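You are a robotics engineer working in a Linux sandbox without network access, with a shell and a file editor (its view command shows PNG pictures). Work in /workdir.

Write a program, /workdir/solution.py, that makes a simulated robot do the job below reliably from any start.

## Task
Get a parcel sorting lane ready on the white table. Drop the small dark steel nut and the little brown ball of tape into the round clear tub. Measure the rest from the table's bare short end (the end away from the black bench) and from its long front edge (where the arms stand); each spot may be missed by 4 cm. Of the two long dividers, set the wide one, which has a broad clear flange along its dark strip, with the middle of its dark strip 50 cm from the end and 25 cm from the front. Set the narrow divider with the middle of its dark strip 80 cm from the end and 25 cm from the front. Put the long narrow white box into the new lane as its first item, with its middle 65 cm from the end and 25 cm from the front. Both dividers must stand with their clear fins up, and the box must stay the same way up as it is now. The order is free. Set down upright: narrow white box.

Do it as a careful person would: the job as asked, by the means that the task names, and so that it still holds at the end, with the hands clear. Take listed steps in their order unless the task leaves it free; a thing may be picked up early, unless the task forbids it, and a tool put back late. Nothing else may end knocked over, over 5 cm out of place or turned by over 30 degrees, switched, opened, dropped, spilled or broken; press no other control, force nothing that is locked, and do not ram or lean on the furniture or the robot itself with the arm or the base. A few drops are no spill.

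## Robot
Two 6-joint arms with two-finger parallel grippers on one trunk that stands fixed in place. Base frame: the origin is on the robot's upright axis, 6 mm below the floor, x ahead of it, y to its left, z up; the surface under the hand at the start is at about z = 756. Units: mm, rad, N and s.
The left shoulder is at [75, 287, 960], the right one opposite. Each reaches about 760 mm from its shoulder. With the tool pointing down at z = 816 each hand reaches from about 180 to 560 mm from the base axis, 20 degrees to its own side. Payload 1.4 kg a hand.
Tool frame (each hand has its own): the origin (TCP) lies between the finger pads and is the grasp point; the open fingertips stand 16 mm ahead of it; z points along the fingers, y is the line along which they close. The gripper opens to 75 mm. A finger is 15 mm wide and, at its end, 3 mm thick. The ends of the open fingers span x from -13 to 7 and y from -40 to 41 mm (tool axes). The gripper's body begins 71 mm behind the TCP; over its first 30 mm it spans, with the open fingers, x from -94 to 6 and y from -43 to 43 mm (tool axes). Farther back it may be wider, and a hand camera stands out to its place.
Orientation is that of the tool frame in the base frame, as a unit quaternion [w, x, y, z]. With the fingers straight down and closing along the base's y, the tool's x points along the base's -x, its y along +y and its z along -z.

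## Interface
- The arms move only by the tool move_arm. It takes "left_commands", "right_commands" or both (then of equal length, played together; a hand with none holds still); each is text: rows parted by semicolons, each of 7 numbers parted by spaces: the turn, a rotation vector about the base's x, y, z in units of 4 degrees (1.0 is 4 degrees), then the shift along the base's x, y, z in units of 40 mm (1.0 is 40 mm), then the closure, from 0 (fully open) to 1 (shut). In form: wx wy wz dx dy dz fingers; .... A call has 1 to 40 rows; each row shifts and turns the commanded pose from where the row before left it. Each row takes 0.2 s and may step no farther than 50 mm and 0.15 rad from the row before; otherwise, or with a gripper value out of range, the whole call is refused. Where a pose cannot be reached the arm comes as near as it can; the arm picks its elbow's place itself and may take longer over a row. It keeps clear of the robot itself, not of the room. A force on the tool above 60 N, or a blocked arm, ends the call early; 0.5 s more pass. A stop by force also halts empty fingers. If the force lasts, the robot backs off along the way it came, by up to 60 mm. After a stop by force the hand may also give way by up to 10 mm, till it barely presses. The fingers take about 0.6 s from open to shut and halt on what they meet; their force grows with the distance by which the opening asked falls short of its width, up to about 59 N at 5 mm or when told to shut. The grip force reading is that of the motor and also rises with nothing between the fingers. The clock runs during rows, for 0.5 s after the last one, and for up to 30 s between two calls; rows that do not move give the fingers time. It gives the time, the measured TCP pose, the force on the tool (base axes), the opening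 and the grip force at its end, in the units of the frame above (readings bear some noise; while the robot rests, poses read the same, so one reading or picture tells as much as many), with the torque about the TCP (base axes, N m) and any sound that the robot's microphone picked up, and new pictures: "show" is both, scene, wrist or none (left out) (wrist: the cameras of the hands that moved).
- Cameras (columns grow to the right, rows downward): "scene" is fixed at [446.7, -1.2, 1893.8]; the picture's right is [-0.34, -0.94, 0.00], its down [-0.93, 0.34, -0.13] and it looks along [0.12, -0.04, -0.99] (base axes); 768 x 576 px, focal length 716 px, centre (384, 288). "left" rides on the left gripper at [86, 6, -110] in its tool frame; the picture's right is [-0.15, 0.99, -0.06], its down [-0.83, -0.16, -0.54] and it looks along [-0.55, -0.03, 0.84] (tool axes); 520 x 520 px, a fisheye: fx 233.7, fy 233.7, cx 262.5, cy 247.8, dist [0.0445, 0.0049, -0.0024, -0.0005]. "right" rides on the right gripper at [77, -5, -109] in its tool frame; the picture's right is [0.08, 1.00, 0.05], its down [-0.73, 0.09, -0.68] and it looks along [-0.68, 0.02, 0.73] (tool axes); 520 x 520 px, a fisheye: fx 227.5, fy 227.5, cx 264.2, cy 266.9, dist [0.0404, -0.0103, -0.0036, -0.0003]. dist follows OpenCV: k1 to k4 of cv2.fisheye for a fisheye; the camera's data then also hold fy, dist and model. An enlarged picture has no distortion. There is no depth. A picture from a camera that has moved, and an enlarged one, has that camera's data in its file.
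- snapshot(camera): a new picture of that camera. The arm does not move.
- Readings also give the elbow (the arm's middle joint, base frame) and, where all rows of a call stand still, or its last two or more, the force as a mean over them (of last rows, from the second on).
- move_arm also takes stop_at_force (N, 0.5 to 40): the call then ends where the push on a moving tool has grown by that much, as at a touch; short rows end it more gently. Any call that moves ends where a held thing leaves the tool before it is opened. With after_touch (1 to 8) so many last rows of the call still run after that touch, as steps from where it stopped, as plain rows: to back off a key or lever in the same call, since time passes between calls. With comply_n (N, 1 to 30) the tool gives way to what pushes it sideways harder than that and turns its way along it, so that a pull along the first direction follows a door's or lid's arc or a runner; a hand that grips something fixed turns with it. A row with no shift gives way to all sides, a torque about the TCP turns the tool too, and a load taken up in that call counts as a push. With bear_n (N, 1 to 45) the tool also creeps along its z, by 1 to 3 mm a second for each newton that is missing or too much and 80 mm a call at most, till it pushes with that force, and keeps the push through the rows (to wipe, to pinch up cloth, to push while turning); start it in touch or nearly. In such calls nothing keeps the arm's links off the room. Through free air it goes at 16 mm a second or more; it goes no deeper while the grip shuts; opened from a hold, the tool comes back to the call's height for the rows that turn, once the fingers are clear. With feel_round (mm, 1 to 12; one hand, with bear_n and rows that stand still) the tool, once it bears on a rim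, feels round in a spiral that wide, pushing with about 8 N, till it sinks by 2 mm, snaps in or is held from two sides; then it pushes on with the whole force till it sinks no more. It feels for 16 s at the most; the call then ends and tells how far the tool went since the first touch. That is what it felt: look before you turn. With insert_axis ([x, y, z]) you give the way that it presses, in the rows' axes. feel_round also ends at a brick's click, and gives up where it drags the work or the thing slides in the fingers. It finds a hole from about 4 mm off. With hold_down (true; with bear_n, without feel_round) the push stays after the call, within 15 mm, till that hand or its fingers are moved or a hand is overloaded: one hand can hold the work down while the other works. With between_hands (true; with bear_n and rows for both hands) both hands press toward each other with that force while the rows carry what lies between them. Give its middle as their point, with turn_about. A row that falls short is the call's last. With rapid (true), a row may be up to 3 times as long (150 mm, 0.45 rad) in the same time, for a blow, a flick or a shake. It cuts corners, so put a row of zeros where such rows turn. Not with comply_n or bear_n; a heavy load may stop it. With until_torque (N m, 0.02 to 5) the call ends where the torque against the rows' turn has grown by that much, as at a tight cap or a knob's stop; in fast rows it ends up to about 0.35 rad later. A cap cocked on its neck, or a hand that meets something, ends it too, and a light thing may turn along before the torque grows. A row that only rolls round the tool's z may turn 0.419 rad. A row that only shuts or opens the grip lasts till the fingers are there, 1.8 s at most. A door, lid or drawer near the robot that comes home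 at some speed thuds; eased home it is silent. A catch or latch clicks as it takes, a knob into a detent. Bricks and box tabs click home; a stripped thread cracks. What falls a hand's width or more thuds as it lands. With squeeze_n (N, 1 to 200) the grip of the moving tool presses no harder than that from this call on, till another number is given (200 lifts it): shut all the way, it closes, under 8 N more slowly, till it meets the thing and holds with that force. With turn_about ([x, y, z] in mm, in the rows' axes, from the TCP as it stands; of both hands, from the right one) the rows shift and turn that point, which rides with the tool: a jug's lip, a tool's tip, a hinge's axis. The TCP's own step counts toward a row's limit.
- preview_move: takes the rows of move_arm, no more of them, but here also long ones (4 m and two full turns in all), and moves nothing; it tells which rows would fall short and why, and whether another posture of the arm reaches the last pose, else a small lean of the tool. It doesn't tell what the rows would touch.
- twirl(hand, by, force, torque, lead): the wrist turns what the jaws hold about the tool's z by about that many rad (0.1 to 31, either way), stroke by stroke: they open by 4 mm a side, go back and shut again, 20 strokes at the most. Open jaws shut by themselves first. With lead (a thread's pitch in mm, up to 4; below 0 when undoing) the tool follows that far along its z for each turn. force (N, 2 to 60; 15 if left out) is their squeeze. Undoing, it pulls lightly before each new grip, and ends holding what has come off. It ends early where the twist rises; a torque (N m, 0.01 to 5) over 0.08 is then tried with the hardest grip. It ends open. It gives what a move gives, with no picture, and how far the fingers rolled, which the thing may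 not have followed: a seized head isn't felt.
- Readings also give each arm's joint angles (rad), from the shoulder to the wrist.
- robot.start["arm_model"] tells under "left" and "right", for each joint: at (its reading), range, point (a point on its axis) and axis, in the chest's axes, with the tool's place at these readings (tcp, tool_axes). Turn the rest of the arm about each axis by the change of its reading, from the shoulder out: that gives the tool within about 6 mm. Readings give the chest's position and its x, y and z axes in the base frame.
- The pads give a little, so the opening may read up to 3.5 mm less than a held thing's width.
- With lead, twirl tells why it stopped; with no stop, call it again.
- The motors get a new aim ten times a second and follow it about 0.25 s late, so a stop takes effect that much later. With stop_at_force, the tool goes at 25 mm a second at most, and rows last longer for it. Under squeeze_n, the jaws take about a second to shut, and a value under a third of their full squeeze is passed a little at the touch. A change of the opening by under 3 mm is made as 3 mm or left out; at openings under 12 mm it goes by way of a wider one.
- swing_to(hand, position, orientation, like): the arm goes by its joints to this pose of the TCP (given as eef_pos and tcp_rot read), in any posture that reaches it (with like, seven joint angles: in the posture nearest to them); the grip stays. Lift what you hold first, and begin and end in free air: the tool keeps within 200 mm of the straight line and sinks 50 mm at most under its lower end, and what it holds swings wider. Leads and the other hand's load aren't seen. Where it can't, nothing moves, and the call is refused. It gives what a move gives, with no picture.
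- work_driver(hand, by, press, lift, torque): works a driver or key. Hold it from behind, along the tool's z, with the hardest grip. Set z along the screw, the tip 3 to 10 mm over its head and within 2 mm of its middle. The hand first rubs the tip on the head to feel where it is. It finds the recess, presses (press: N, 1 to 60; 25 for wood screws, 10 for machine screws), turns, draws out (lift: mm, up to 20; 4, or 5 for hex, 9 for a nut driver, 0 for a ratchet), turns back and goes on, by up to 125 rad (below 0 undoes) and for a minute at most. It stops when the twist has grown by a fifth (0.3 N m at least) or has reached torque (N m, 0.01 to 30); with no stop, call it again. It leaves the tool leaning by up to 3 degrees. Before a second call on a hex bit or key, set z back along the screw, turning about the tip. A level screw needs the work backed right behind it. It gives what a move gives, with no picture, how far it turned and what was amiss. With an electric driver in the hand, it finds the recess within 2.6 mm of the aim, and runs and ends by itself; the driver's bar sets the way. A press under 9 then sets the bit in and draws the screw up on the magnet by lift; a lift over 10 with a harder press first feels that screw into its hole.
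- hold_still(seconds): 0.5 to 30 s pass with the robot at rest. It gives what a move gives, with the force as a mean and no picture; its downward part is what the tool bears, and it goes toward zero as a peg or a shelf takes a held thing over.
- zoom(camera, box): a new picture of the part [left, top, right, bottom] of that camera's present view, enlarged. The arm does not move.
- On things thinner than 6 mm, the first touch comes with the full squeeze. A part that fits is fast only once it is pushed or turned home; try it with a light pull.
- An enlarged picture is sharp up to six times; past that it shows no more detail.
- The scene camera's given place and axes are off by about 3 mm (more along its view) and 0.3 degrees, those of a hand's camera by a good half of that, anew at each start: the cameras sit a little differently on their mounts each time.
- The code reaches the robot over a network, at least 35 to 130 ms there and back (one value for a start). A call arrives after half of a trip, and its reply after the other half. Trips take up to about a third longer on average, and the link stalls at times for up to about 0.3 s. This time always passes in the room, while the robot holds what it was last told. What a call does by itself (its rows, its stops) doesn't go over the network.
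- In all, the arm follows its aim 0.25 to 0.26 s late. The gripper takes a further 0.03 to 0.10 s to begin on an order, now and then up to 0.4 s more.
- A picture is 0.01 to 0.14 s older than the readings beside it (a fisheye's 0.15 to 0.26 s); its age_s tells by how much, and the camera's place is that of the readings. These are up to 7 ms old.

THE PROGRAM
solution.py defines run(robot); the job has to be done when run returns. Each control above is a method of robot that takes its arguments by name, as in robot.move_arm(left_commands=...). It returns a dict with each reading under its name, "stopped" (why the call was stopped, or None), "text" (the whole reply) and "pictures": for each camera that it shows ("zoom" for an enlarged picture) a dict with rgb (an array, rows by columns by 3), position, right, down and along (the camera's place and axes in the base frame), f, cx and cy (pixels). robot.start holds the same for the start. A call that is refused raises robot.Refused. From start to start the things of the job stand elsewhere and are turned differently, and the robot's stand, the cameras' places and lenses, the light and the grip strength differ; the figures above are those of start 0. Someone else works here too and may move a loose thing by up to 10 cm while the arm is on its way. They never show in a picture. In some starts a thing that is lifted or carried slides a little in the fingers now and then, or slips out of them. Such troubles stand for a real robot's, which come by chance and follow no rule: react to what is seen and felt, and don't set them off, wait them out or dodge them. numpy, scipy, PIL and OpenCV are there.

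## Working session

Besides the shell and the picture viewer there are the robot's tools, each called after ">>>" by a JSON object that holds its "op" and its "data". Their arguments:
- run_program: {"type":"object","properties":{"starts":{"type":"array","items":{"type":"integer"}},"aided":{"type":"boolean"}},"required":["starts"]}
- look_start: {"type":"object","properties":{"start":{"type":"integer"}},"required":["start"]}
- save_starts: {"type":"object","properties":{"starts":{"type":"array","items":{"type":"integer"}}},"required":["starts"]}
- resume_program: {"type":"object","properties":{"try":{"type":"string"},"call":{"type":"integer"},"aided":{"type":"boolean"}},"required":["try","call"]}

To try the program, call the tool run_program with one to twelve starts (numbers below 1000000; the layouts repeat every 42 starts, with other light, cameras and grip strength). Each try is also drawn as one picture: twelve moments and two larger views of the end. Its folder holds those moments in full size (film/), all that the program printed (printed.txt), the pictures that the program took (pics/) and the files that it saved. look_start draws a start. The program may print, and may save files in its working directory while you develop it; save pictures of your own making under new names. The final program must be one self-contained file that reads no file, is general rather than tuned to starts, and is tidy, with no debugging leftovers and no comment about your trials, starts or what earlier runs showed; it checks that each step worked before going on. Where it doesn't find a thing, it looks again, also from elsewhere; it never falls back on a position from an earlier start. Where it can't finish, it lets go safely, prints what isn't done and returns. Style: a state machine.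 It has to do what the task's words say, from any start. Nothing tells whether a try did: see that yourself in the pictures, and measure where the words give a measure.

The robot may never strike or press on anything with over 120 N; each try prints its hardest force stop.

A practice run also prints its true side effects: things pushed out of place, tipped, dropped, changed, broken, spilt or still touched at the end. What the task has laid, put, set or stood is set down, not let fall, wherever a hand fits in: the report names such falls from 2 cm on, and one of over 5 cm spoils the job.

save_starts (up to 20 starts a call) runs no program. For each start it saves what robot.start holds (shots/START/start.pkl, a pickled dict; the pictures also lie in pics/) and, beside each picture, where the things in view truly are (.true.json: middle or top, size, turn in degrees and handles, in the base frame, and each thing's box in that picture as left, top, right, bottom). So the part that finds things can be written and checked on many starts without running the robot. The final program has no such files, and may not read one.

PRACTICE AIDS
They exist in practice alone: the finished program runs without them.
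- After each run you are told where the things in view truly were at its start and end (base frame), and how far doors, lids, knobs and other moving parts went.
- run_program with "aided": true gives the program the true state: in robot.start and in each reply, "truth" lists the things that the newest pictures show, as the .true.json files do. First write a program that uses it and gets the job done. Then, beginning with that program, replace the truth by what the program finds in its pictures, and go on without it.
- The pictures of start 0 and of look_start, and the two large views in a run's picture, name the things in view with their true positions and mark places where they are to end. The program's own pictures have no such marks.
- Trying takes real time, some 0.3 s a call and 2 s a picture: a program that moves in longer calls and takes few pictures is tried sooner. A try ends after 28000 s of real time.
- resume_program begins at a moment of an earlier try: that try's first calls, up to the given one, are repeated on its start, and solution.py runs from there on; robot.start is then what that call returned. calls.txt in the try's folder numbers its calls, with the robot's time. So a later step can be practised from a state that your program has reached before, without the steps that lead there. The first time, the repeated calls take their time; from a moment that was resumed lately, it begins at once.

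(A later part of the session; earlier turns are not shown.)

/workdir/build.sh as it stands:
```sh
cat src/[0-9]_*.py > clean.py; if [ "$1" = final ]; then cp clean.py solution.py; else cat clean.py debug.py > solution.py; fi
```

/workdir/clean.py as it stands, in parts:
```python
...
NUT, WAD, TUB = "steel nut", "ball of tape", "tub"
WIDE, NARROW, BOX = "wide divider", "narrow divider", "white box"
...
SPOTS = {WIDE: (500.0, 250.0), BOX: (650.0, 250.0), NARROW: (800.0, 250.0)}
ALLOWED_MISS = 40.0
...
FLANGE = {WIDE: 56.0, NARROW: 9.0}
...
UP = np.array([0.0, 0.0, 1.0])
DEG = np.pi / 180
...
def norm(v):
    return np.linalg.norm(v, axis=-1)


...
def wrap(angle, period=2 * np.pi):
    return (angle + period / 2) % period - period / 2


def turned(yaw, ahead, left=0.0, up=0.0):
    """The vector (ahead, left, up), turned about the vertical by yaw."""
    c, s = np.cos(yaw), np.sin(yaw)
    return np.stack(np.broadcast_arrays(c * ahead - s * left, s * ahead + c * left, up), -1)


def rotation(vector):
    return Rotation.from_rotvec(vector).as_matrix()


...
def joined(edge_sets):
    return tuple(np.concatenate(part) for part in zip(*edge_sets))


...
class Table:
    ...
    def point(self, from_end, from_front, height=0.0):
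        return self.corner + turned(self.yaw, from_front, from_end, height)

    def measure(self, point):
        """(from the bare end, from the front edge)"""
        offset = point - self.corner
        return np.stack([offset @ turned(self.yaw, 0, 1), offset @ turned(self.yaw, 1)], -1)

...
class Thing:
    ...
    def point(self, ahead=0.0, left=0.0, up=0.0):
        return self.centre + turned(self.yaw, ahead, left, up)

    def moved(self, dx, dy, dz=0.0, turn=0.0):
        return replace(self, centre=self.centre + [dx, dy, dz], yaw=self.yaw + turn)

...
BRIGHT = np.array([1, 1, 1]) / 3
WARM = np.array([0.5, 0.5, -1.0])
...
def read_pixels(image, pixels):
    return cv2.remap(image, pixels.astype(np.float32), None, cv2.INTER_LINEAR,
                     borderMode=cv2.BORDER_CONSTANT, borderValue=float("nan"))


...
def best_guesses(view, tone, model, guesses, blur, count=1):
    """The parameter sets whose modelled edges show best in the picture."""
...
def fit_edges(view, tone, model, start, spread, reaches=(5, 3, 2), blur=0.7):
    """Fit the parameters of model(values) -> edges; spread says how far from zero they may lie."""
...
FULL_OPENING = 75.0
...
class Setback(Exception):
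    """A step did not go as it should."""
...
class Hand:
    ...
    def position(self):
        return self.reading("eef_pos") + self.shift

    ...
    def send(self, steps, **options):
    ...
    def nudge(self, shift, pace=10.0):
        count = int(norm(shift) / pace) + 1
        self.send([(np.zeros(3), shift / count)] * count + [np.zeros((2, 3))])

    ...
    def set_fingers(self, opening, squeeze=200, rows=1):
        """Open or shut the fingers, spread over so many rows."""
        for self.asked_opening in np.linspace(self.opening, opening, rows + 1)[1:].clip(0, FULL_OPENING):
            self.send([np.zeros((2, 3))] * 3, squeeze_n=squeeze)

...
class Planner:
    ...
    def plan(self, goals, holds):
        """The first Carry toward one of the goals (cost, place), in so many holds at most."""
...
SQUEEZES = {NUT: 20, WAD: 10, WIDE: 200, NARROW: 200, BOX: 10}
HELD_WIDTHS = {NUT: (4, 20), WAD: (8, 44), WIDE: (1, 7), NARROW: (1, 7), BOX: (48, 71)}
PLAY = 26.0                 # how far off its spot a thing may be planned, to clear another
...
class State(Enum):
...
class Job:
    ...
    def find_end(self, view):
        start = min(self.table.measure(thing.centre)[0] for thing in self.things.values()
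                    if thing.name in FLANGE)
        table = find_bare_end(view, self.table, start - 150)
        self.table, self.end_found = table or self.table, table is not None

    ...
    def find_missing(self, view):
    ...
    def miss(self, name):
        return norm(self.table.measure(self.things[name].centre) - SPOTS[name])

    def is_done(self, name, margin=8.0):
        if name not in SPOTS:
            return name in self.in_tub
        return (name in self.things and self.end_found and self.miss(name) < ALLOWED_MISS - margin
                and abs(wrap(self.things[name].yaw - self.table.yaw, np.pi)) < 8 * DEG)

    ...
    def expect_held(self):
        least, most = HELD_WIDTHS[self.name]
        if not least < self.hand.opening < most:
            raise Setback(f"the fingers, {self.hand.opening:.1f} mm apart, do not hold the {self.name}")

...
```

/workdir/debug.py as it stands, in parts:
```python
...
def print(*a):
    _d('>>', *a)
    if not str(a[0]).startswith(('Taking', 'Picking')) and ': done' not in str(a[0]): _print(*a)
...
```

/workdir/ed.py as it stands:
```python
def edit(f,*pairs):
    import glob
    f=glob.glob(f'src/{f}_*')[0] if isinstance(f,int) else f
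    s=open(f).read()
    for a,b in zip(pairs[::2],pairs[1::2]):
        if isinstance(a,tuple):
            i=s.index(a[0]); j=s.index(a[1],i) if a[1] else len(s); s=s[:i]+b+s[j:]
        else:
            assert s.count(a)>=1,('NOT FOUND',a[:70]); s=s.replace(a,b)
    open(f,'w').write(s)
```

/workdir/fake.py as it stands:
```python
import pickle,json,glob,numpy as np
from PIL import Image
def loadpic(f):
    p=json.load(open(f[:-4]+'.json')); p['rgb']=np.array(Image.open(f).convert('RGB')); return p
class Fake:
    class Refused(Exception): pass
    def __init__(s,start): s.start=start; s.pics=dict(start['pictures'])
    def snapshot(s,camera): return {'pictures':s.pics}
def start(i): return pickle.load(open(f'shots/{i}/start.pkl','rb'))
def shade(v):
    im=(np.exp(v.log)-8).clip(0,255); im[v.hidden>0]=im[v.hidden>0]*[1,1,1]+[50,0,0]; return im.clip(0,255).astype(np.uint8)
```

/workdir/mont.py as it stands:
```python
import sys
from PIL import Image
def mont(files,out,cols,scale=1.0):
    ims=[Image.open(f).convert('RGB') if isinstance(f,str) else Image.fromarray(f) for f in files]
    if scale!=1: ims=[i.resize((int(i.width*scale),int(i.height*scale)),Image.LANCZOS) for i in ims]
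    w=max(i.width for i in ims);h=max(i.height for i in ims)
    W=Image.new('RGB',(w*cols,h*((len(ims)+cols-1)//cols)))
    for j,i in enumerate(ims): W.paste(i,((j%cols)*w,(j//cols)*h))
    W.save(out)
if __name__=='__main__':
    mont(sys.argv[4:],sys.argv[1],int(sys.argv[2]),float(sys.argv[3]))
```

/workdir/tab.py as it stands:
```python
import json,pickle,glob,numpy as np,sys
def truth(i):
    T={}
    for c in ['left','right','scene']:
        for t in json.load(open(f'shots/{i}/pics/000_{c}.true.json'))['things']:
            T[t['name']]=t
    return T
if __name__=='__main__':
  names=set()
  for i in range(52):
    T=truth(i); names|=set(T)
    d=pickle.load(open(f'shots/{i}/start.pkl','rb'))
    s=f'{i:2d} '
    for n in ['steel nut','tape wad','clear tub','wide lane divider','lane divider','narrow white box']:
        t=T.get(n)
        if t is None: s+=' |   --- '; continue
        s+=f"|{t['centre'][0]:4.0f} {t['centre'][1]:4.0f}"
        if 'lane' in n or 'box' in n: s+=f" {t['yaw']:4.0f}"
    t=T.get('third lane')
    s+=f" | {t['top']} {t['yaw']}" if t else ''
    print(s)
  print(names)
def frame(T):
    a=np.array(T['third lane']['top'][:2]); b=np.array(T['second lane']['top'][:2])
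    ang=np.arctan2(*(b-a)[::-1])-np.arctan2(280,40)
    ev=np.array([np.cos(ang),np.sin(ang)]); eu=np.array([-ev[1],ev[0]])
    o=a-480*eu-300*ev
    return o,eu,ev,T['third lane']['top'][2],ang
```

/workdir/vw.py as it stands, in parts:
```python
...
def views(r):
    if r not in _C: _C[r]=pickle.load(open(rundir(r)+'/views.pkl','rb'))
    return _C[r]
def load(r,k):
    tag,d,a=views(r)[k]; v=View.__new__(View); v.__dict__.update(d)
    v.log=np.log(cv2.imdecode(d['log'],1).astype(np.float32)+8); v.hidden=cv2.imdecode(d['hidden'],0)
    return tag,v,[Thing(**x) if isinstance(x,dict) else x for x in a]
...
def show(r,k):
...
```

View /workdir/view/a.png

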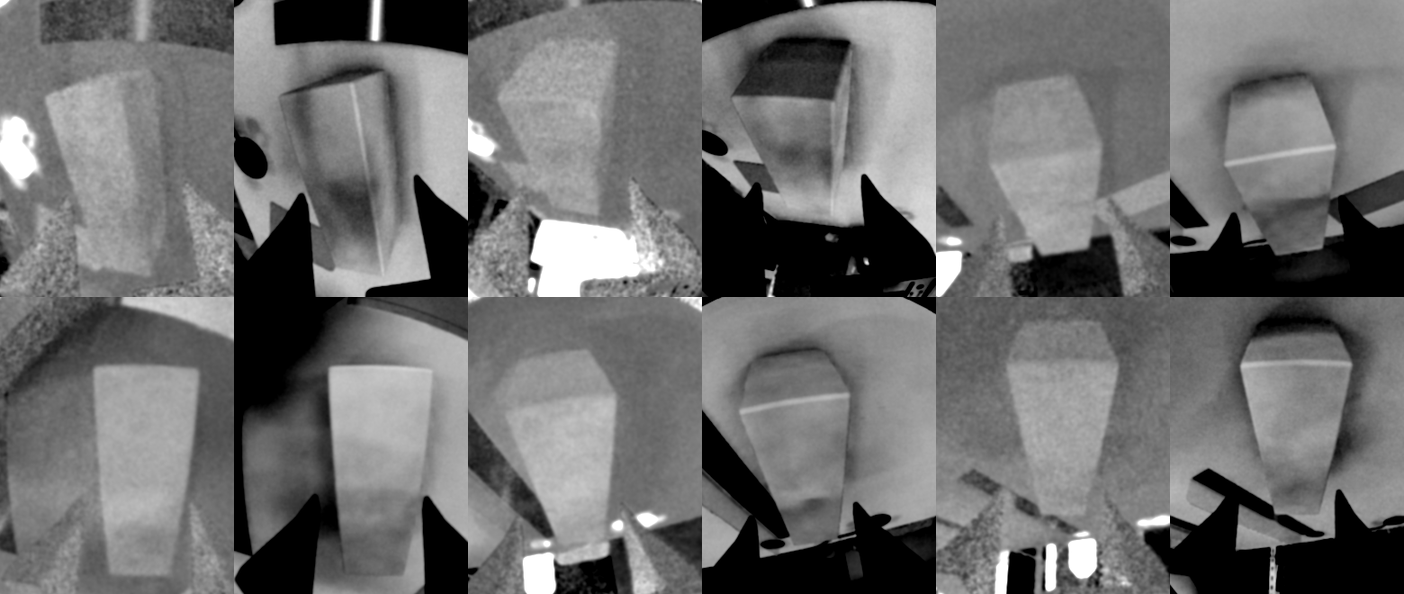

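```bash
cd /workdir && python - <<'EOF'
from ed import edit
edit(1,"import gaussian_filter1d, maximum_filter1d, shift as shift_image","import gaussian_filter1d, grey_closing, maximum_filter1d\nfrom scipy.ndimage import shift as shift_image",
'''    def footprint(self):''','''    def upright_edges(self, eye):
        """The two upright edges that bound a box as seen from a point, if any do."""
        offset = eye - self.centre
        ahead, left = offset @ turned(self.yaw, 2 / self.length), offset @ turned(self.yaw, 0, 2 / self.width)
        heights = self.height - np.arange(6, 55, 8.0)
        return [(self.point(a * self.length / 2, b * self.width / 2, heights),
                 np.tile(UP * a * b * (1 if a * ahead > 1 else -1), (len(heights), 1)))
                for a, b in product((1, -1), repeat=2) if (a * ahead > 1) != (b * left > 1)]

    def footprint(self):''')
edit(2,'''TONES = {BOX''','''CLOSE_CARD_TONES = np.column_stack([3 * WARM, BRIGHT])
TONES = {BOX''',
'''def edge_contrast(''','''def step_strength(image, difference):
    """Of an image with two tones, the second counts whichever way it steps."""
    if image.ndim == 2:
        return difference
    return 0.12 * (np.tanh(difference[..., 0] / 0.12) + np.tanh(abs(difference[..., 1]) / 0.12))


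def edge_contrast(''',
"    return bright - dark\n","    return step_strength(image, bright - dark)\n",
('    profile = read_pixels(image, pixels[:, None] + offsets','    peak = rise.argmax'),'''    lines = pixels[:, None] + offsets[:, None] * normals[:, None]
    along = normals[:, None, ::-1] * [1, -1]
    profile = np.mean([read_pixels(image, lines + step * along) for step in (-3, 0, 3)], axis=0)
    rise = step_strength(image, profile[:, 8:] - profile[:, :-8])
    seen = np.isfinite(rise).all(1)
    rise = gaussian_filter1d(np.nan_to_num(rise), 2, mode="nearest")
''',
('    present = np.nan_to_num','def find_strips'),'''    present = grey_closing(np.nan_to_num(np.minimum(contrast / 0.15, 1), nan=1), 9)
    cover = np.convolve(present, np.ones(round(strip.length / step)), "same") * step
    return replace(strip, centre=strip.point(along[np.argmax(cover - 0.3 * abs(along[:, 0])), 0]))


''',
('def find_close',None),'''def find_close(view, thing):
    """A divider, the box or the tub in a close picture, near where it should be; or None."""
    tone = CLOSE_CARD_TONES if thing.name == BOX else TONES.get(thing.name, BRIGHT)

    def shaped(x):
        return replace(thing.moved(*turned(thing.yaw, *x[:3]), turn=x[3]), width=thing.width + x[4])

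    points, tangents = joined([thing.edges()] + (thing.upright_edges(view.origin) if thing.name == BOX else []))
    ahead, left, up = ((points - thing.centre) @ rotation(thing.yaw * UP)).T

    def model(x):
        return shaped(x).point(ahead, left * (1 + x[4] / thing.width), up), tangents

    turns = [0.0] if thing.name == TUB else np.array([-3, 0, 3]) * DEG
    if thing.name in FLANGE:
        slides, spread = [0], [1, 15, 3, 0.05, 0.1]
    else:
        slides, spread = range(-20, 21, 4), [10, 15, 5, 0.05, 1.5]
    guesses = product(slides, range(-21, 22, 3), (-6, 0, 6), turns, [0])
    fit = max((fit_edges(view, tone, model, guess, spread, (7, 4, 3), blur=1.0)
               for guess in best_guesses(view, tone, model, guesses, 2.0, 5)),
              key=lambda fit: fit.matched.sum())
    return shaped(fit.values) if fit.support > 0.55 and fit.matched.sum() >= 14 else None
''')
edit(3,('        stalls = 0\n','    def set_fingers'),'''        pressed = 0.0
        while pressed < (9 if self.position[2] < height + 2 else 18):
            before = self.position[2]
            if before < height - 25:
                raise Setback("there is nothing to rest on")
            self.nudge(-5 * UP)
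            sunk = before - self.position[2]
            pressed = 5 - sunk + (pressed if sunk < 2 else 0)
        self.nudge((pressed + 1) * UP)

''',
('    def set_fingers','    def look'),'''    def set_fingers(self, opening, squeeze=200):
        self.asked_opening = min(opening, FULL_OPENING)
        self.send([np.zeros((2, 3))] * 3, squeeze_n=squeeze)

''',
"        if self.opening > FULL_OPENING - 5:","        if not self.camera_shift and self.opening > FULL_OPENING - 5:",
"if fit.support > 0.8 else self.camera_shift","if fit.support > 0.9 else 0.0",
"fit.support < 0.65 or fit.matched.sum() < 70","fit.support < 0.65 or fit.matched.sum() < 60")
edit(5,'''        self.holding = True
        self.expect_held()
''','''        for _ in range(2):
            if self.hand.opening > HELD_WIDTHS[self.name][1]:   # the fingertips may drag
                self.hand.nudge(3 * UP)
                self.hand.set_fingers(0, SQUEEZES[self.name])
        self.holding = True
        self.expect_held()
''',"PLAY = 26.0 ","PLAY = 22.0 ",
'''                self.find_end(view)
                return State.CALIBRATE''','''                self.find_missing(view)
                return State.CALIBRATE''',
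'''        middle = np.mean([thing.centre for thing in self.things.values()], axis=0)
        edges = joined([self.table.edges(middle)] + [thing.edges() for thing in self.things.values()])
''','''        middle = (self.things[WIDE].centre + self.things[NARROW].centre) / 2
        edges = joined([self.table.edges(middle)] + [thing.edges() for thing in self.things.values()
                                                     if thing.name in (WIDE, NARROW, TUB)])
''',"((150, 130), (60, 200), (240, 170))","((150, 130), (40, 260), (260, 200))",
('    def is_done','    def choose'),'''    def is_done(self, name, allowed=None):
        if name not in SPOTS:
            return name in self.in_tub
        allowed = allowed or max(ALLOWED_MISS / 2, min(self.planned_miss.get(name, 0), PLAY) + 6)
        return (name in self.things and self.end_found and self.miss(self.things[name]) < allowed
                and abs(wrap(self.things[name].yaw - self.table.yaw, np.pi)) < 8 * DEG)

''',('    def miss(self','    def is_done'),'''    def miss(self, thing):
        return norm(self.table.measure(thing.centre) - SPOTS[thing.name])

''',"{self.miss(name):.0f}","{self.miss(self.things[name]):.0f}","is_done(name, margin=0)","is_done(name, ALLOWED_MISS)",
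'''                return State.GRASP
''','''                self.planned_miss[self.name] = self.miss(plan.places[-1])
                return State.GRASP
''','''        self.things = {}
''','''        self.things, self.planned_miss = {}, {}
''')
EOF
sh build.sh; cat > t10.py <<'EOF'
from vw import *
import clean,time
F=[]; f0=clean.fit_edges
def fe(*a,**k): F.append(f0(*a,**k)); return F[-1]
clean.fit_edges=fe
for r in sys.argv[2:]:
    for k,x in enumerate(views(r)):
        if x[0]=='close' and x[2][0]['name'].startswith(sys.argv[1]):
            _,v,a=load(r,k); F.clear(); t0=time.time(); o=find_close(v,a[0]); b=max(F,key=lambda f:f.matched.sum())
            print(r,k,b.values*[1,1,1,57.3,1],f'{a[0].width+b.values[4]:.1f}',[int(f.matched.sum()) for f in F],b.seen.sum(),f'{time.time()-t0:.1f}s')
EOF
python t10.py white 009_7 009_28 009_0 009_9 009_32 008_11 009_40; python -c "
from tab import *
for i in (7,28,0,9,32,11,40): print(i,truth(i)['narrow white box']['size'],end='')"; python vw.py 7:14,16 28:11,20,26,18
```

```text
009_7 14 [ 0.4 -5.5  5.7 -1.4 -0.7] 55.7 [65, 64, 64, 58, 63] 79 0.3s
009_7 15 [ 2.6 -9.7  4.  -0.3 -6.6] 57.6 [70, 70, 70, 80, 68] 98 0.3s
009_7 16 [ 0.5 -4.8  6.1 -1.1 -1. ] 55.5 [63, 63, 63, 65, 64] 81 0.3s
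009_7 17 [ 2.5 -6.4  5.   0.  -1.9] 54.5 [77, 77, 77, 77, 77] 93 0.3s
009_7 18 [ 3.7 -5.8  5.  -0.3 -0.8] 55.4 [73, 75, 77, 77, 74] 93 0.3s
009_7 19 [ 1.6 -5.5  5.3 -1.2 -0.4] 55.9 [78, 78, 78, 78, 77] 93 0.3s
009_7 20 [ 0.8 -5.1  5.1 -0.7 -0.7] 55.7 [73, 77, 71, 69, 74] 92 0.3s
009_7 21 [ 3.6 -5.4  4.5 -0.3  0.1] 56.4 [71, 71, 71, 71, 71] 89 0.3s
009_28 11 [18.5 -8.9 -1.3 -0.7 -0.2] 63.1 [88, 88, 88, 88, 89] 98 0.3s
009_28 13 [17.5 -8.2 -1.8 -0.6 -0.4] 62.9 [81, 80, 80, 80, 80] 98 0.3s
009_28 14 [ 2.9 -4.  -1.7  2.4 -2.6] 62.8 [89, 84, 90, 88, 84] 98 0.3s
009_28 15 [  4.2 -11.8 -11.   -0.4   0.6] 62.1 [91, 89, 91, 78, 70] 98 0.3s
009_28 17 [  7.9 -11.8  -2.5  -0.6  -0.3] 63.0 [91, 90, 91, 90, 90] 98 0.3s
009_28 18 [ 1.7 -3.8 -0.5  2.  -1.7] 65.2 [78, 81, 83, 83, 47] 98 0.3s
009_28 20 [ 0.4 -2.8 -3.  -0.4 -1.1] 62.2 [86, 85, 85, 64, 86] 98 0.3s
009_28 22 [-8.4 -3.9 -0.7 -1.2  0.4] 63.5 [83, 77, 85, 82, 85] 98 0.3s
009_28 23 [-0.3 -4.3 -2.3 -0.7 -3.7] 64.6 [86, 85, 57, 57, 69] 98 0.3s
009_28 24 [-0.2 -4.1 -2.1 -0.5 -0.7] 62.4 [86, 86, 87, 88, 76] 98 0.3s
009_28 26 [ 0.5 -4.2 -2.7 -1.1  0.7] 63.8 [89, 89, 87, 80, 85] 98 0.3s
009_0 10 [12.5  0.1 11.  -0.1  1.9] 67.0 [94, 87, 94, 93, 93] 94 0.3s
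009_0 11 [-0.5  0.4 -0.1  0.1  0.4] 67.5 [91, 94, 97, 97, 97] 98 0.3s
009_9 14 [ 5.9  7.2  9.4 -0.5  1.1] 65.2 [71, 73, 71, 71, 70] 75 0.3s
009_9 15 [-0.6  0.7  3.8 -0.1 -1.5] 65.3 [79, 79, 69, 80, 70] 83 0.3s
009_32 15 [ 1.1 -4.5  7.  -0.  -0.9] 57.0 [87, 87, 85, 87, 89] 98 0.3s
009_32 16 [-1.1 -1.3  2.6  0.6 -0.6] 55.6 [77, 86, 77, 72, 84] 98 0.3s
008_11 19 [ 3.3 -5.6 -0.6 -0.1 -0.7] 57.7 [93, 93, 93, 88, 84] 98 0.3s
009_40 13 [-1.5  1.5  1.7 -0.  -0.2] 57.0 [96, 96, 96, 96, 79] 98 0.3s
7 [58.0, 186.0, 87.0]28 [65.0, 188.0, 80.0]0 [66.0, 190.0, 90.0]9 [66.0, 197.0, 85.0]32 [60.0, 201.0, 88.0]11 [61.0, 211.0, 81.0]40 [59.0, 192.0, 83.0]
```

View /workdir/view/a.png

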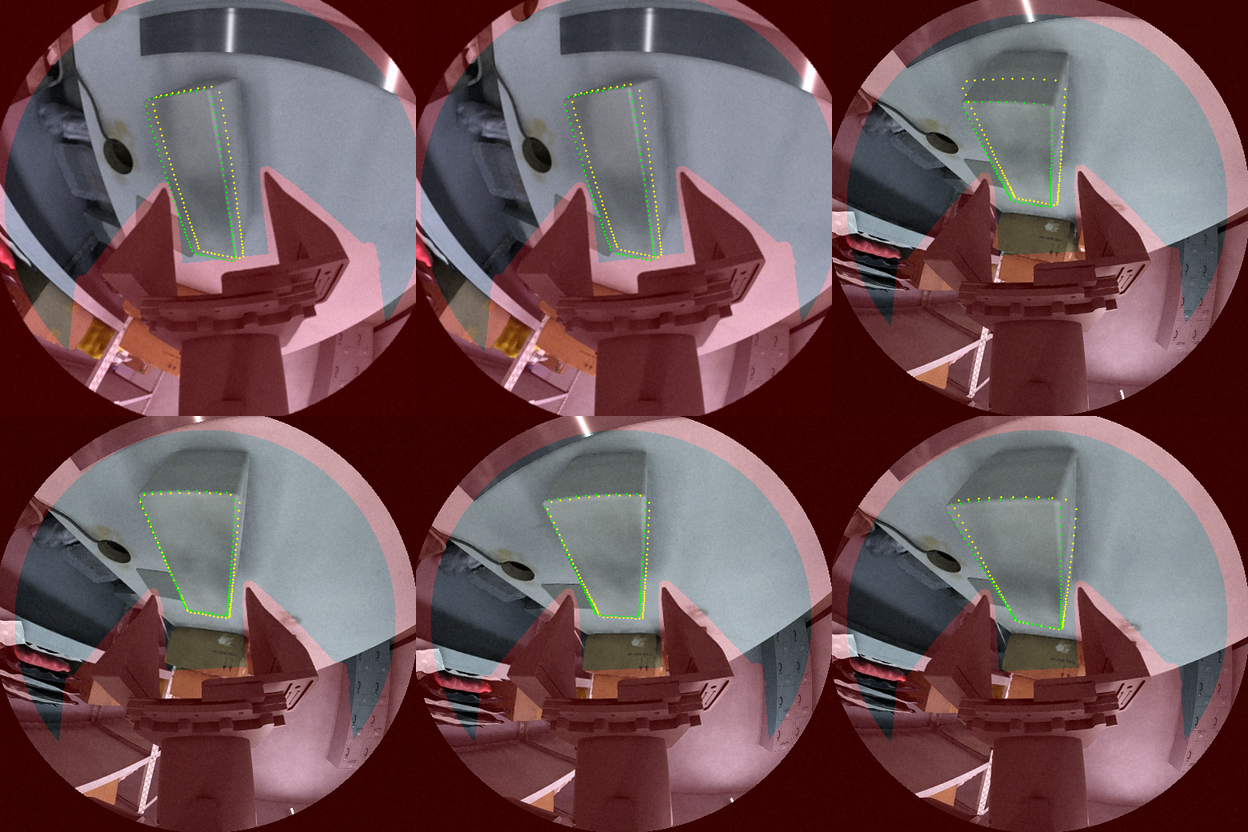

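```bash
cd /workdir && python - <<'EOF'
from ed import edit
edit(2,'''    def shaped(x):
        return replace(thing.moved(*turned(thing.yaw, *x[:3]), turn=x[3]), width=thing.width + x[4])

    points, tangents = joined([thing.edges()] + (thing.upright_edges(view.origin) if thing.name == BOX else []))
''','''    def shaped(x):
        return replace(thing.moved(*turned(thing.yaw, *x[:3]), turn=x[3]), width=thing.width + x[4])

    points, tangents = joined(edges)
''','''    tone = CLOSE_CARD_TONES if thing.name == BOX else TONES.get(thing.name, BRIGHT)
''','''    tone, edges = TONES.get(thing.name, BRIGHT), [thing.edges()]
    if thing.name == BOX:
        thing = replace(thing, width=thing.width + 2)   # from afar, its rounded folds don't show
        tone, edges = CLOSE_CARD_TONES, [thing.edges(), *thing.upright_edges(view.origin)]
''')
edit(5,"yaw=seen.yaw, width=seen.width, height=height","yaw=seen.yaw, height=height")
EOF
sh build.sh; cat > t11.py <<'EOF'
from vw import *
import clean,time
F=[]; f0=clean.fit_edges
def fe(*a,**k): F.append(f0(*a,**k)); return F[-1]
clean.fit_edges=fe
for nm in ['white','wide','narrow','tub']:
  for r in sys.argv[1:]:
    k=[k for k,x in enumerate(views(r)) if x[0]=='close' and x[2][0]['name'].startswith(nm)][0]
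    _,v,a=load(r,k); s=''
    for d in [(0,0),(0,45),(0,-60),(60,60),(-70,-50),(70,0),(-70,0),(0,95)]:
        F.clear(); o=find_close(v,a[0].moved(*turned(a[0].yaw,*d))); b=max(F,key=lambda f:f.matched.sum()); s+=f' {b.support:.2f}'
    print(nm,r,s)
EOF
python t11.py 009_7 009_28 009_0 009_32
```

```text
white 009_7  0.84 0.38 0.50 0.43 0.39 0.61 0.51 0.40
white 009_28  0.92 0.31 0.43 0.32 0.56 0.79 0.69 0.24
white 009_0  0.99 0.23 0.33 0.31 0.42 0.74 0.39 0.22
white 009_32  0.89 0.45 0.19 0.35 0.44 0.67 0.71 0.35
wide 009_7  0.88 0.88 0.72 0.23 0.74 0.77 0.89 0.32
wide 009_28  0.84 0.08 0.87 0.81 0.66 0.61 0.89 0.55
wide 009_0  0.77 0.87 0.68 0.70 0.15 0.74 0.66 0.68
wide 009_32  0.93 0.78 0.76 0.61 0.38 0.85 0.81 0.24
narrow 009_7  0.93 0.04 0.32 0.08 0.20 0.61 0.88 0.13
narrow 009_28  1.00 0.09 0.36 0.00 0.37 0.53 0.78 0.00
narrow 009_0  1.00 0.24 0.27 0.03 0.22 0.72 0.86 0.00
narrow 009_32  1.00 0.26 0.37 0.26 0.24 0.63 0.82 0.13
tub 009_7  0.85 0.17 0.23 0.10 0.19 0.25 0.07 0.06
tub 009_28  0.94 0.08 0.65 0.10 0.05 0.08 0.05 0.10
tub 009_0  0.75 0.21 0.13 0.25 0.15 0.39 0.18 0.18
tub 009_32  0.92 0.11 0.13 0.09 0.11 0.14 0.07 0.06
```

>>> {"op": "run_program", "data": {"starts": [7,28,19,31,23,1]}}

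```text
start 7: the program ran to its end; ended at 377 s after 207 calls; force stops 0; side effects: none; picture: runs/010_start7/film.png
truly, at the start (base frame, mm): clear tub middle [691.0, -356.0, 783.0], turned 171.0 degrees; tape wad middle [512.0, -136.0, 753.0], turned 148.0 degrees; wide lane divider middle [543.0, 66.0, 767.0], turned -71.0 degrees; third lane top [561.0, -167.0, 743.0], turned -86.0 degrees; narrow white box middle [662.0, 391.0, 786.0], turned 16.0 degrees; second lane edge top [481.0, -32.0, 743.0], turned -86.0 degrees; lane divider middle [587.0, 234.0, 767.0], turned -86.0 degrees; second lane top [580.0, 115.0, 743.0], turned -86.0 degrees
truly, at the end (base frame, mm): steel nut middle [734.0, -347.0, 751.0], turned -119.0 degrees; clear tub middle [691.0, -356.0, 783.0], turned 171.0 degrees; tape wad middle [653.0, -368.0, 756.0], turned 118.0 degrees; wide lane divider middle [512.0, -152.0, 767.0], turned -86.0 degrees; third lane top [561.0, -167.0, 743.0], turned -86.0 degrees; narrow white box middle [539.0, -17.0, 786.0], turned -88.0 degrees; lane divider middle [491.0, 146.0, 767.0], turned -86.0 degrees; second lane top [580.0, 115.0, 743.0], turned -86.0 degrees
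white box: NOT DONE, 757 mm from its spot
wide [519. 252.]-0 narro[790. 254.]-1 tub[276. 414.]-4 white[1399.  363.]2 tub:['ball of tape', 'steel nut'] [1, 1, 1, 1, 2] cpu 50

start 28: the program ran to its end; ended at 419 s after 255 calls; force stops 0; side effects: none; picture: runs/010_start28/film.png
truly, at the start (base frame, mm): steel nut middle [468.0, -181.0, 747.0], turned 150.0 degrees; clear tub middle [492.0, -422.0, 781.0], turned 61.0 degrees; tape wad middle [510.0, -176.0, 754.0], turned -169.0 degrees; wide lane divider middle [509.0, 32.0, 767.0], turned -104.0 degrees; third lane top [480.0, -237.0, 744.0], turned -96.0 degrees; narrow white box middle [662.0, 293.0, 784.0], turned 164.0 degrees; second lane edge top [425.0, -90.0, 744.0], turned -96.0 degrees; lane divider middle [586.0, 152.0, 767.0], turned -96.0 degrees; second lane top [549.0, 37.0, 744.0], turned -96.0 degrees
truly, at the end (base frame, mm): steel nut middle [452.0, -388.0, 751.0], turned 104.0 degrees; clear tub middle [493.0, -422.0, 781.0], turned 61.0 degrees; tape wad middle [506.0, -421.0, 754.0], turned -54.0 degrees; wide lane divider middle [425.0, -230.0, 767.0], turned -95.0 degrees; third lane top [480.0, -237.0, 744.0], turned -96.0 degrees; narrow white box middle [456.0, -56.0, 784.0], turned 84.0 degrees; second lane edge top [425.0, -90.0, 744.0], turned -96.0 degrees; lane divider middle [470.0, 99.0, 767.0], turned -97.0 degrees; second lane top [549.0, 37.0, 744.0], turned -96.0 degrees
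GRASP: the fingers, 72.5 mm apart, do not hold the white box
GRASP: the white box is not where it was
GRASP: the fingers, 71.8 mm apart, do not hold the white box
wide [504. 246.]1 narro[811. 257.]-1 tub[293. 334.]6 white[653. 254.]-0 tub:['ball of tape', 'steel nut'] [1, 1, 1, 5, 1] cpu 25

start 19: the program ran to its end; ended at 394 s after 227 calls; force stops 0; side effects: none; picture: runs/010_start19/film.png
truly, at the start (base frame, mm): steel nut middle [593.0, -262.0, 756.0], turned -75.0 degrees; clear tub middle [712.0, -288.0, 787.0], turned -84.0 degrees; tape wad middle [532.0, -156.0, 762.0], turned -158.0 degrees; wide lane divider middle [582.0, 167.0, 776.0], turned -83.0 degrees; third lane top [522.0, -148.0, 752.0], turned -84.0 degrees; narrow white box middle [578.0, 428.0, 792.0], turned 5.0 degrees; second lane edge top [437.0, -16.0, 752.0], turned -84.0 degrees; lane divider middle [572.0, 258.0, 776.0], turned -84.0 degrees; second lane top [531.0, 135.0, 752.0], turned -84.0 degrees
truly, at the end (base frame, mm): steel nut middle [730.0, -254.0, 759.0], turned -5.0 degrees; clear tub middle [712.0, -288.0, 787.0], turned -84.0 degrees; tape wad middle [702.0, -302.0, 766.0], turned -87.0 degrees; wide lane divider middle [470.0, -156.0, 776.0], turned -84.0 degrees; third lane top [522.0, -148.0, 752.0], turned -84.0 degrees; narrow white box middle [454.0, 16.0, 792.0], turned 94.0 degrees; lane divider middle [435.0, 168.0, 776.0], turned -84.0 degrees; second lane top [531.0, 135.0, 752.0], turned -84.0 degrees
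wide [505. 252.]-0 narro[808. 252.]0 white[650. 257.]178 tub[320. 480.]-6 tub:['ball of tape', 'steel nut'] [1, 1, 2, 1, 1] cpu 23

start 31: the program ran to its end; ended at 444 s after 268 calls; force stops 0; side effects: none; picture: runs/010_start31/film.png
truly, at the start (base frame, mm): steel nut middle [561.0, -308.0, 743.0], turned 130.0 degrees; clear tub middle [579.0, -421.0, 778.0], turned -7.0 degrees; tape wad middle [455.0, -259.0, 750.0], turned 51.0 degrees; wide lane divider middle [545.0, -85.0, 764.0], turned -85.0 degrees; third lane top [514.0, -295.0, 740.0], turned -95.0 degrees; narrow white box middle [605.0, 262.0, 780.0], turned -170.0 degrees; second lane edge top [458.0, -149.0, 740.0], turned -95.0 degrees; lane divider middle [602.0, 96.0, 764.0], turned -96.0 degrees; second lane top [581.0, -20.0, 740.0], turned -95.0 degrees
truly, at the end (base frame, mm): steel nut middle [550.0, -423.0, 750.0], turned 45.0 degrees; clear tub middle [579.0, -422.0, 778.0], turned -7.0 degrees; tape wad middle [545.0, -445.0, 754.0], turned -109.0 degrees; wide lane divider middle [461.0, -282.0, 764.0], turned -96.0 degrees; third lane top [514.0, -295.0, 740.0], turned -95.0 degrees; narrow white box middle [478.0, -123.0, 780.0], turned 84.0 degrees; second lane edge top [458.0, -149.0, 740.0], turned -95.0 degrees; lane divider middle [493.0, 19.0, 764.0], turned -95.0 degrees; second lane top [581.0, -20.0, 740.0], turned -95.0 degrees
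PINCH: the hand's camera does not see the steel nut
PINCH: the hand's camera does not see the steel nut
CARRY: the left arm was stopped: stopped in row 11 (left hand): the held thing left the tool; the commanded pose is now the measured one
CARRY: the left arm was stopped: stopped in row 9 (left hand): the held thing left the tool; the commanded pose is now the measured one
CARRY: the right arm was stopped: stopped in row 6 (right hand): the held thing left the tool; the commanded pose is now the measured one
wide [516. 249.]-1 narro[794. 256.]1 tub[361. 380.]6 white[649. 250.]-0 tub:['ball of tape', 'steel nut'] [3, 1, 1, 4, 1] cpu 28

start 23: the program ran to its end; ended at 371 s after 221 calls; force stops 0; side effects: none; picture: runs/010_start23/film.png
truly, at the start (base frame, mm): steel nut middle [646.0, -81.0, 748.0], turned 155.0 degrees; clear tub middle [613.0, -270.0, 780.0], turned -49.0 degrees; tape wad middle [328.0, -32.0, 754.0], turned 175.0 degrees; wide lane divider middle [418.0, 125.0, 768.0], turned -98.0 degrees; third lane top [573.0, -178.0, 744.0], turned -86.0 degrees; narrow white box middle [443.0, 404.0, 788.0], turned 132.0 degrees; second lane edge top [494.0, -43.0, 744.0], turned -86.0 degrees; lane divider middle [463.0, 272.0, 768.0], turned -86.0 degrees; second lane top [594.0, 104.0, 744.0], turned -86.0 degrees
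truly, at the end (base frame, mm): steel nut middle [522.0, -228.0, 751.0], turned 17.0 degrees; clear tub middle [569.0, -244.0, 780.0], turned -48.0 degrees; tape wad middle [581.0, -229.0, 759.0], turned 162.0 degrees; wide lane divider middle [518.0, -110.0, 768.0], turned 94.0 degrees; third lane top [573.0, -178.0, 744.0], turned -86.0 degrees; narrow white box middle [513.0, -4.0, 788.0], turned 94.0 degrees; lane divider middle [505.0, 136.0, 768.0], turned -86.0 degrees; second lane top [594.0, 104.0, 744.0], turned -86.0 degrees
wide [524. 252.]180 narro[801. 257.]0 white[658. 254.]-0 tub[416. 295.]-4 tub:['ball of tape', 'steel nut'] [1, 1, 2, 2, 1] cpu 20

start 1: the program ran to its end; ended at 293 s after 174 calls; force stops 0; side effects: none; picture: runs/010_start1/film.png
truly, at the start (base frame, mm): steel nut middle [278.0, -186.0, 747.0], turned 173.0 degrees; clear tub middle [428.0, -449.0, 779.0], turned -34.0 degrees; tape wad middle [354.0, -264.0, 753.0], turned 120.0 degrees; wide lane divider middle [376.0, 47.0, 767.0], turned -90.0 degrees; third lane top [512.0, -261.0, 743.0], turned -91.0 degrees; narrow white box middle [512.0, 318.0, 788.0], turned -2.0 degrees; second lane edge top [443.0, -120.0, 743.0], turned -91.0 degrees; lane divider middle [377.0, 139.0, 767.0], turned -91.0 degrees; second lane top [555.0, 19.0, 743.0], turned -91.0 degrees
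truly, at the end (base frame, mm): steel nut middle [443.0, -482.0, 750.0], turned 90.0 degrees; clear tub middle [428.0, -449.0, 779.0], turned -34.0 degrees; tape wad middle [466.0, -460.0, 756.0], turned -165.0 degrees; wide lane divider middle [468.0, -281.0, 767.0], turned -90.0 degrees; third lane top [512.0, -261.0, 743.0], turned -91.0 degrees; narrow white box middle [459.0, -93.0, 788.0], turned 89.0 degrees; lane divider middle [470.0, 55.0, 767.0], turned -91.0 degrees; second lane top [555.0, 19.0, 743.0], turned -91.0 degrees
wide [483. 259.]0 narro[794. 257.]-0 white[644. 247.]179 tub[292. 223.]1 tub:['ball of tape', 'steel nut'] [1, 1, 1, 2, 1] cpu 20
```

```bash
cd /workdir && sed -n '/plan white/,/survey/p' runs/010_start7/log.txt | grep -v 'follow l 5' | cut -c1-125; echo; sed -n '/plan white/,$p' runs/010_start31/log.txt | grep -e plan -e fingers -e 'close' -e 'survey' -e 'follow . 5' -e CARRY | cut -c1-112 | head -40; grep -e spot runs/010_start31/log.txt | head -5;  grep -e 'tub' runs/010_start23/log.txt | cut -c1-120 | head -5
```

```text
 plan white box left turn 0 back 20 lean 0 roll -22 n 52 to [650. 250.] lift 22.0 22.0
>> Taking the white box with the left hand.
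   follow l 8 [644.1 353.3 940.3] err [-5.3 -0.6  2.3] [-0.2 -0.3 -0.4] w 75.0 F [-8.  -0.8 -2.1] 
   follow l 1 [644.1 353.3 876.3] err [1.1 2.2 0.4] [-0.2  0.5  0.3] w 75.0 F [ 0.6 -0.3  0.8] 
  close white box (([ 10. ,   6.1, -10.1]), (3.1), (55.2)) ['58/98', '57/98', '68/98'] [v14]
   follow l 1 [650.5 354.3 853.2] err [-0.4  0.4  2.2] [ 0.2 -0.1  0.5] w 75.0 F [-7.2 -0.2  0.3] 
  close white box (([-0.6, -0.9, -0.8]), (-2.8), (56.5)) ['54/89', '55/90', '49/90'] [v15]
   follow l 1 [649.3 354.7 852.4] err [3.2 0.1 1.3] [ 0.  -0.4  0.6] w 75.0 F [ 6.3 -0.1  1. ] 
   follow l 1 [649.3 354.7 852.4] err [ -2.4  -1.7 -13.8] [-0.2  1.2  0.2] w 75.0 F [-3.8 -1.  -1. ] 
   follow l 1 [649.3 354.7 852.4] err [ 3.1 -1.3  9.6] [ 0.1 -0.5 -0.1] w 75.0 F [ 0.  -0.5 -0.8] 
   follow l 1 [649.3 354.7 852.4] err [ -2.5  -1.3 -12.9] [-0.2  1.1 -0.1] w 75.0 F [ 5.6  0.8 -1. ] 
   follow l 1 [649.3 354.7 852.4] err [-0.8 -0.2 -1.7] [-0.1  0.1  0.1] w 75.0 F [-0.3 -0.4 -1.5] 
   follow l 1 [649.3 354.7 852.4] err [ 0.6 -0.4  3. ] [-0.1 -0.3  0.2] w 75.0 F [-0.2 -0.1 -1.8] 
   follow l 1 [658.6 357.5 828.4] err [ 2.7 -0.9 14.7] [-0.  -1.4  0.1] w 75.0 F [-11.9  -1.6  -1. ] 
   follow l 1 [665.5 359.6 810.4] err [-2.3  1.  -1.7] [-0.2  0.1  0.3] w 75.0 F [0.2 0.2 0.9] 
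   follow l 1 [665.5 359.6 810.4] err [-0.1  1.1  2. ] [-0.1 -0.4  0.2] w 75.0 F [-6.6 -1.1  1.7] 
   fingers 0 -> 68.9 11.4 [665.1 360.7 809.8]
   follow l 1 [665.1 360.7 831.8] err [  0.   0. -22.] [0. 0. 0.] w 68.9 F [ 1.7 -1.   1. ] REACH
   follow l 1 [665.1 360.7 831.8] err [ -2.7  -0.7 -21. ] [-0.2  0.6  0.1] w 68.7 F [ 2.4  0.3 -1.2] REACH
   follow l 1 [665.1 360.7 831.8] err [-6.3 -1.  -6.7] [-0.1  1.   0. ] w 68.7 F [-3.9 -0.7 -0.5] REACH
   follow l 1 [665.1 360.7 831.8] err [ -6.5  -1.6 -13.3] [-0.2  1.3  0.1] w 68.7 F [-0.9 -0.7 -2. ] 
   follow l 1 [478.9  -3.  831.8] err [-0.4  1.  -2. ] [-0.1 -0.   0.4] w 61.7 F [-8.4  4.6 -2.4] 
   follow l 1 [478.9  -3.  831.8] err [ 0.7  0.3 -0.9] [0.1 0.1 0.4] w 61.7 F [-6.1  3.6 -1.5] 
   follow l 1 [478.9  -3.  805.8] err [ 3.2 -3.4 10.3] [-0.5 -0.9  0.1] w 61.2 F [ 6.6 -3.3  2.2] 
   nudge -5.0 [482.3  -6.3 815.6] F [-2.1  1.6  2.8]
   nudge -5.0 [482.5  -6.4 815.5] F [ 5.6 -1.3  5.2]
   nudge -5.0 [482.4  -6.6 815.3] F [-0.8  1.   6.4]
   nudge -5.0 [482.5  -6.4 815.1] F [ 6.9 -2.8  8.5]
   nudge 20.0 [482.6  -6.8 815.8] F [-10.7   5.7  -0.1]
   fingers 75.0 -> 75.0 0.0 [482.7  -6.8 815.9]
   follow l 1 [479.7  22.6 885.9] err [ -2.7  -2.8 -14.5] [ 0.7  0.5 -0.1] w 75.0 F [ 2.3 -2.5 -0.2] 
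   follow l 1 [443.9  42.1 960.3] err [ 4.8 -0.2  0.5] [-0.   0.3  0.1] w 75.0 F [ 0.  -1.6 -1. ] 
   follow l 8 [ 50.6 534.8 960.3] err [0.9 2.3 7.4] [ 0.8 -1.2  0.2] w 75.0 F [1.  3.4 1.4] 
  again white box None ['9/84'] [v16]
 survey 275.7 wide [519. 252.]-0 narro[870. 359.]-0 tub[277. 414.]-4 white[1402.  364.]2 tub:['ball of tape', 'steel nut']

 plan white box left turn 0 back -20 lean 28 roll -22 n 54 to [650. 250.] lift 22.0 22.0
  close white box (([-8.4, -1.2,  1.7]), (-0.5), (55.7)) ['63/96', '62/96', '63/96'] [v15]
  close white box (([ 3. ,  1.3, -3.2]), (0.2), (57.1)) ['63/89', '67/93', '52/98'] [v16]
   fingers 0 -> 70.8 9.5 [602.8 268.8 802.2]
   follow l 5 [615.  284.7 824.2] err [-0.1 -0.4  2.2] [-2.1  0.6  0.5] w 70.6 F [ 7.4 -1.1 -3.6] 
   follow l 5 [608.3 281.  824.2] err [-1.3  0.1 -2. ] [-1.9  1.   0.2] w 70.6 F [ 6.7 -0.1 -4.4] 
   follow l 5 [534.1 279.8 824.2] err [7.5 2.7 8.7] [-1.9 -0.8  0.2] w 70.6 F [ 3.3 -0.2 -4.5] 
   follow l 5 [454.6 277.2 824.2] err [ 3.5 -0.5  4.7] [-0.7 -0.5 -0.1] w 70.6 F [ 4.5 -0.3 -4.5] 
   follow l 5 [401.5 272.7 824.2] err [3.4 2.1 7.3] [-0.4 -0.5 -0.2] w 70.6 F [-4.2 -0.8 -2.5] 
>> CARRY: the left arm was stopped: stopped in row 11 (left hand): the held thing left the tool; the commanded p
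   fingers 75.0 -> 75.0 0.0 [344.7 233.7 808.4]
 survey 267.7 wide [516. 249.]-1 narro[881. 348.]-0 tub[361. 380.]6 white[1023.   71.]107 tub:['ball of tape', '
 plan white box left turn 3 back 20 lean 28 roll -8 n 25 to [650. 250.] lift 22.0 22.0
  close white box (([ 2.1, -7.4,  5.2]), (-0.6), (56.3)) ['92/98', '92/98', '92/98'] [v18]
  close white box (([-0.2,  0.4, -0.6]), (0.2), (56.3)) ['90/98', '92/98', '91/98'] [v19]
   fingers 0 -> 61.4 7.5 [334.1 277.6 812.3]
   follow l 5 [331.6 214.6 834.3] err [1.9 2.8 0. ] [ 0.4 -0.3 -0.2] w 61.4 F [ 3.9  1.2 -3.7] 
   follow l 5 [321.5 134.7 834.3] err [-3.   0.1 -1.2] [0.4 0.4 0.2] w 61.4 F [ 3.2 -1.6 -4.1] 
   follow l 5 [337.7  48.8 834.3] err [-5.2  6.   0.6] [1.  0.2 0.3] w 61.4 F [-2.2  3.5 -1.9] 
   follow l 5 [402.5 -46.6 834.3] err [ 1.2 -0.5 -2.2] [ 1.1 -0.7 -0.2] w 61.4 F [-4.9  5.2 -2.5] 
>> CARRY: the left arm was stopped: stopped in row 9 (left hand): the held thing left the tool; the commanded po
   fingers 75.0 -> 74.4 0.1 [ 488.9 -158.6  842.4]
 survey 323.0 wide [516. 249.]-1 narro[881. 348.]-0 tub[361. 380.]6 white[663. 186.]6 tub:['ball of tape', 'stee
 plan white box right turn 0 back 0 lean 0 roll 0 n 5 to [650. 250.] lift 22.0 22.0
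  close white box (([-0.8,  1. , -8. ]), (-0.2), (56.1)) ['84/84', '84/84', '84/84'] [v21]
  close white box (([-0.1,  0.6, -0.6]), (0.0), (56.2)) ['84/84', '84/84', '84/84'] [v22]
   fingers 0 -> 57.4 12.6 [ 415.5 -111.4  798.6]
>> CARRY: the right arm was stopped: stopped in row 6 (right hand): the held thing left the tool; the commanded 
   fingers 75.0 -> 74.6 0.0 [ 486.6 -120.1  830.3]
 survey 363.3 wide [516. 249.]-1 narro[881. 348.]-0 tub[361. 380.]6 white[632. 215.]1 tub:['ball of tape', 'stee
 plan white box right turn 0 back 0 lean 0 roll 0 n 3 to [650. 250.] lift 22.0 22.0
  close white box (([ 0.9, -0.4, -8.1]), (-0.1), (55.9)) ['81/84', '81/84', '65/84'] [v24]
  close white box (([ 0. , -0.1, -1. ]), (-0.0), (56.1)) ['82/84', '83/84', '83/84'] [v25]
   fingers 0 -> 57.6 11.1 [ 443.3 -146.1  798.6]
   fingers 75.0 -> 74.6 0.0 [ 480.2 -130.3  801.2]
 survey 401.5 wide [516. 249.]-1 narro[881. 348.]-0 tub[361. 380.]6 white[649. 250.]-0 tub:['ball of tape', 'ste
 plan narrow divider left turn 0 back 40 lean 28 roll 0 n 7 to [800. 250.] lift 22.0 22.0
  close narrow divider (([ 0.9,  9. , -4.5]), (-0.5), (51.9)) ['28/29', '21/29', '28/29'] [v26]
   fingers 0 -> 2.6 58.4 [557.   65.6 765.6]
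   follow l 5 [469.5  -6.3 787.6] err [1.9 1.1 5. ] [-0.1  0.1 -0.6] w 2.6 F [ 2.7 -2.5 -3.3] 
  spot steel nut None [v3]
  spot steel nut [ 3. -7.  0.] [v4]
  spot steel nut None [v5]
  spot steel nut [ 7. -1.  0.] [v7]
  spot steel nut [-2.  3.  0.] [v8]
 survey 35.5 wide [820. 174.]-12 narro[939. 224.]-0 white[1070.  211.]38 tub[387. 336.]-4 ball [645.  69.]-4 steel[572. 
  close tub (([  7.9, -13. ,  -8.8]), (0.1), (147.9)) ['48/54', '49/54', '48/54'] [v6]
  again tub None ['5/60'] [v7]
 survey 100.4 wide [820. 174.]-12 narro[939. 224.]-0 white[1070.  211.]38 ball [645.  69.]-4 tub[416. 295.]-4 tub:['stee
  close tub (([ 12.8, -14.7,  -4.5]), (-0.0), (147.4)) ['41/48', '40/48', '39/49'] [v10]
```

```bash
cd /workdir && ls runs/010_start7/film; python - <<'EOF'
from vw import *
from PIL import Image
f=sorted(glob.glob('runs/010_start7/pics/*scene.png'))
ims=[np.array(Image.open(f[-1]))[28:548,124:644]]
ks=[k for k,x in enumerate(views('010_31')) if x[0]=='spot']
ims+=[show('010_31',k) for k in ks[:2]]
mont(ims,'view/a.png',3,0.8)
EOF
```

```text
00_0s.png
01_30s.png
02_53s.png
03_77s.png
04_105s.png
05_124s.png
06_159s.png
07_194s.png
08_260s.png
09_293s.png
10_365s.png
11_377s.png
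```

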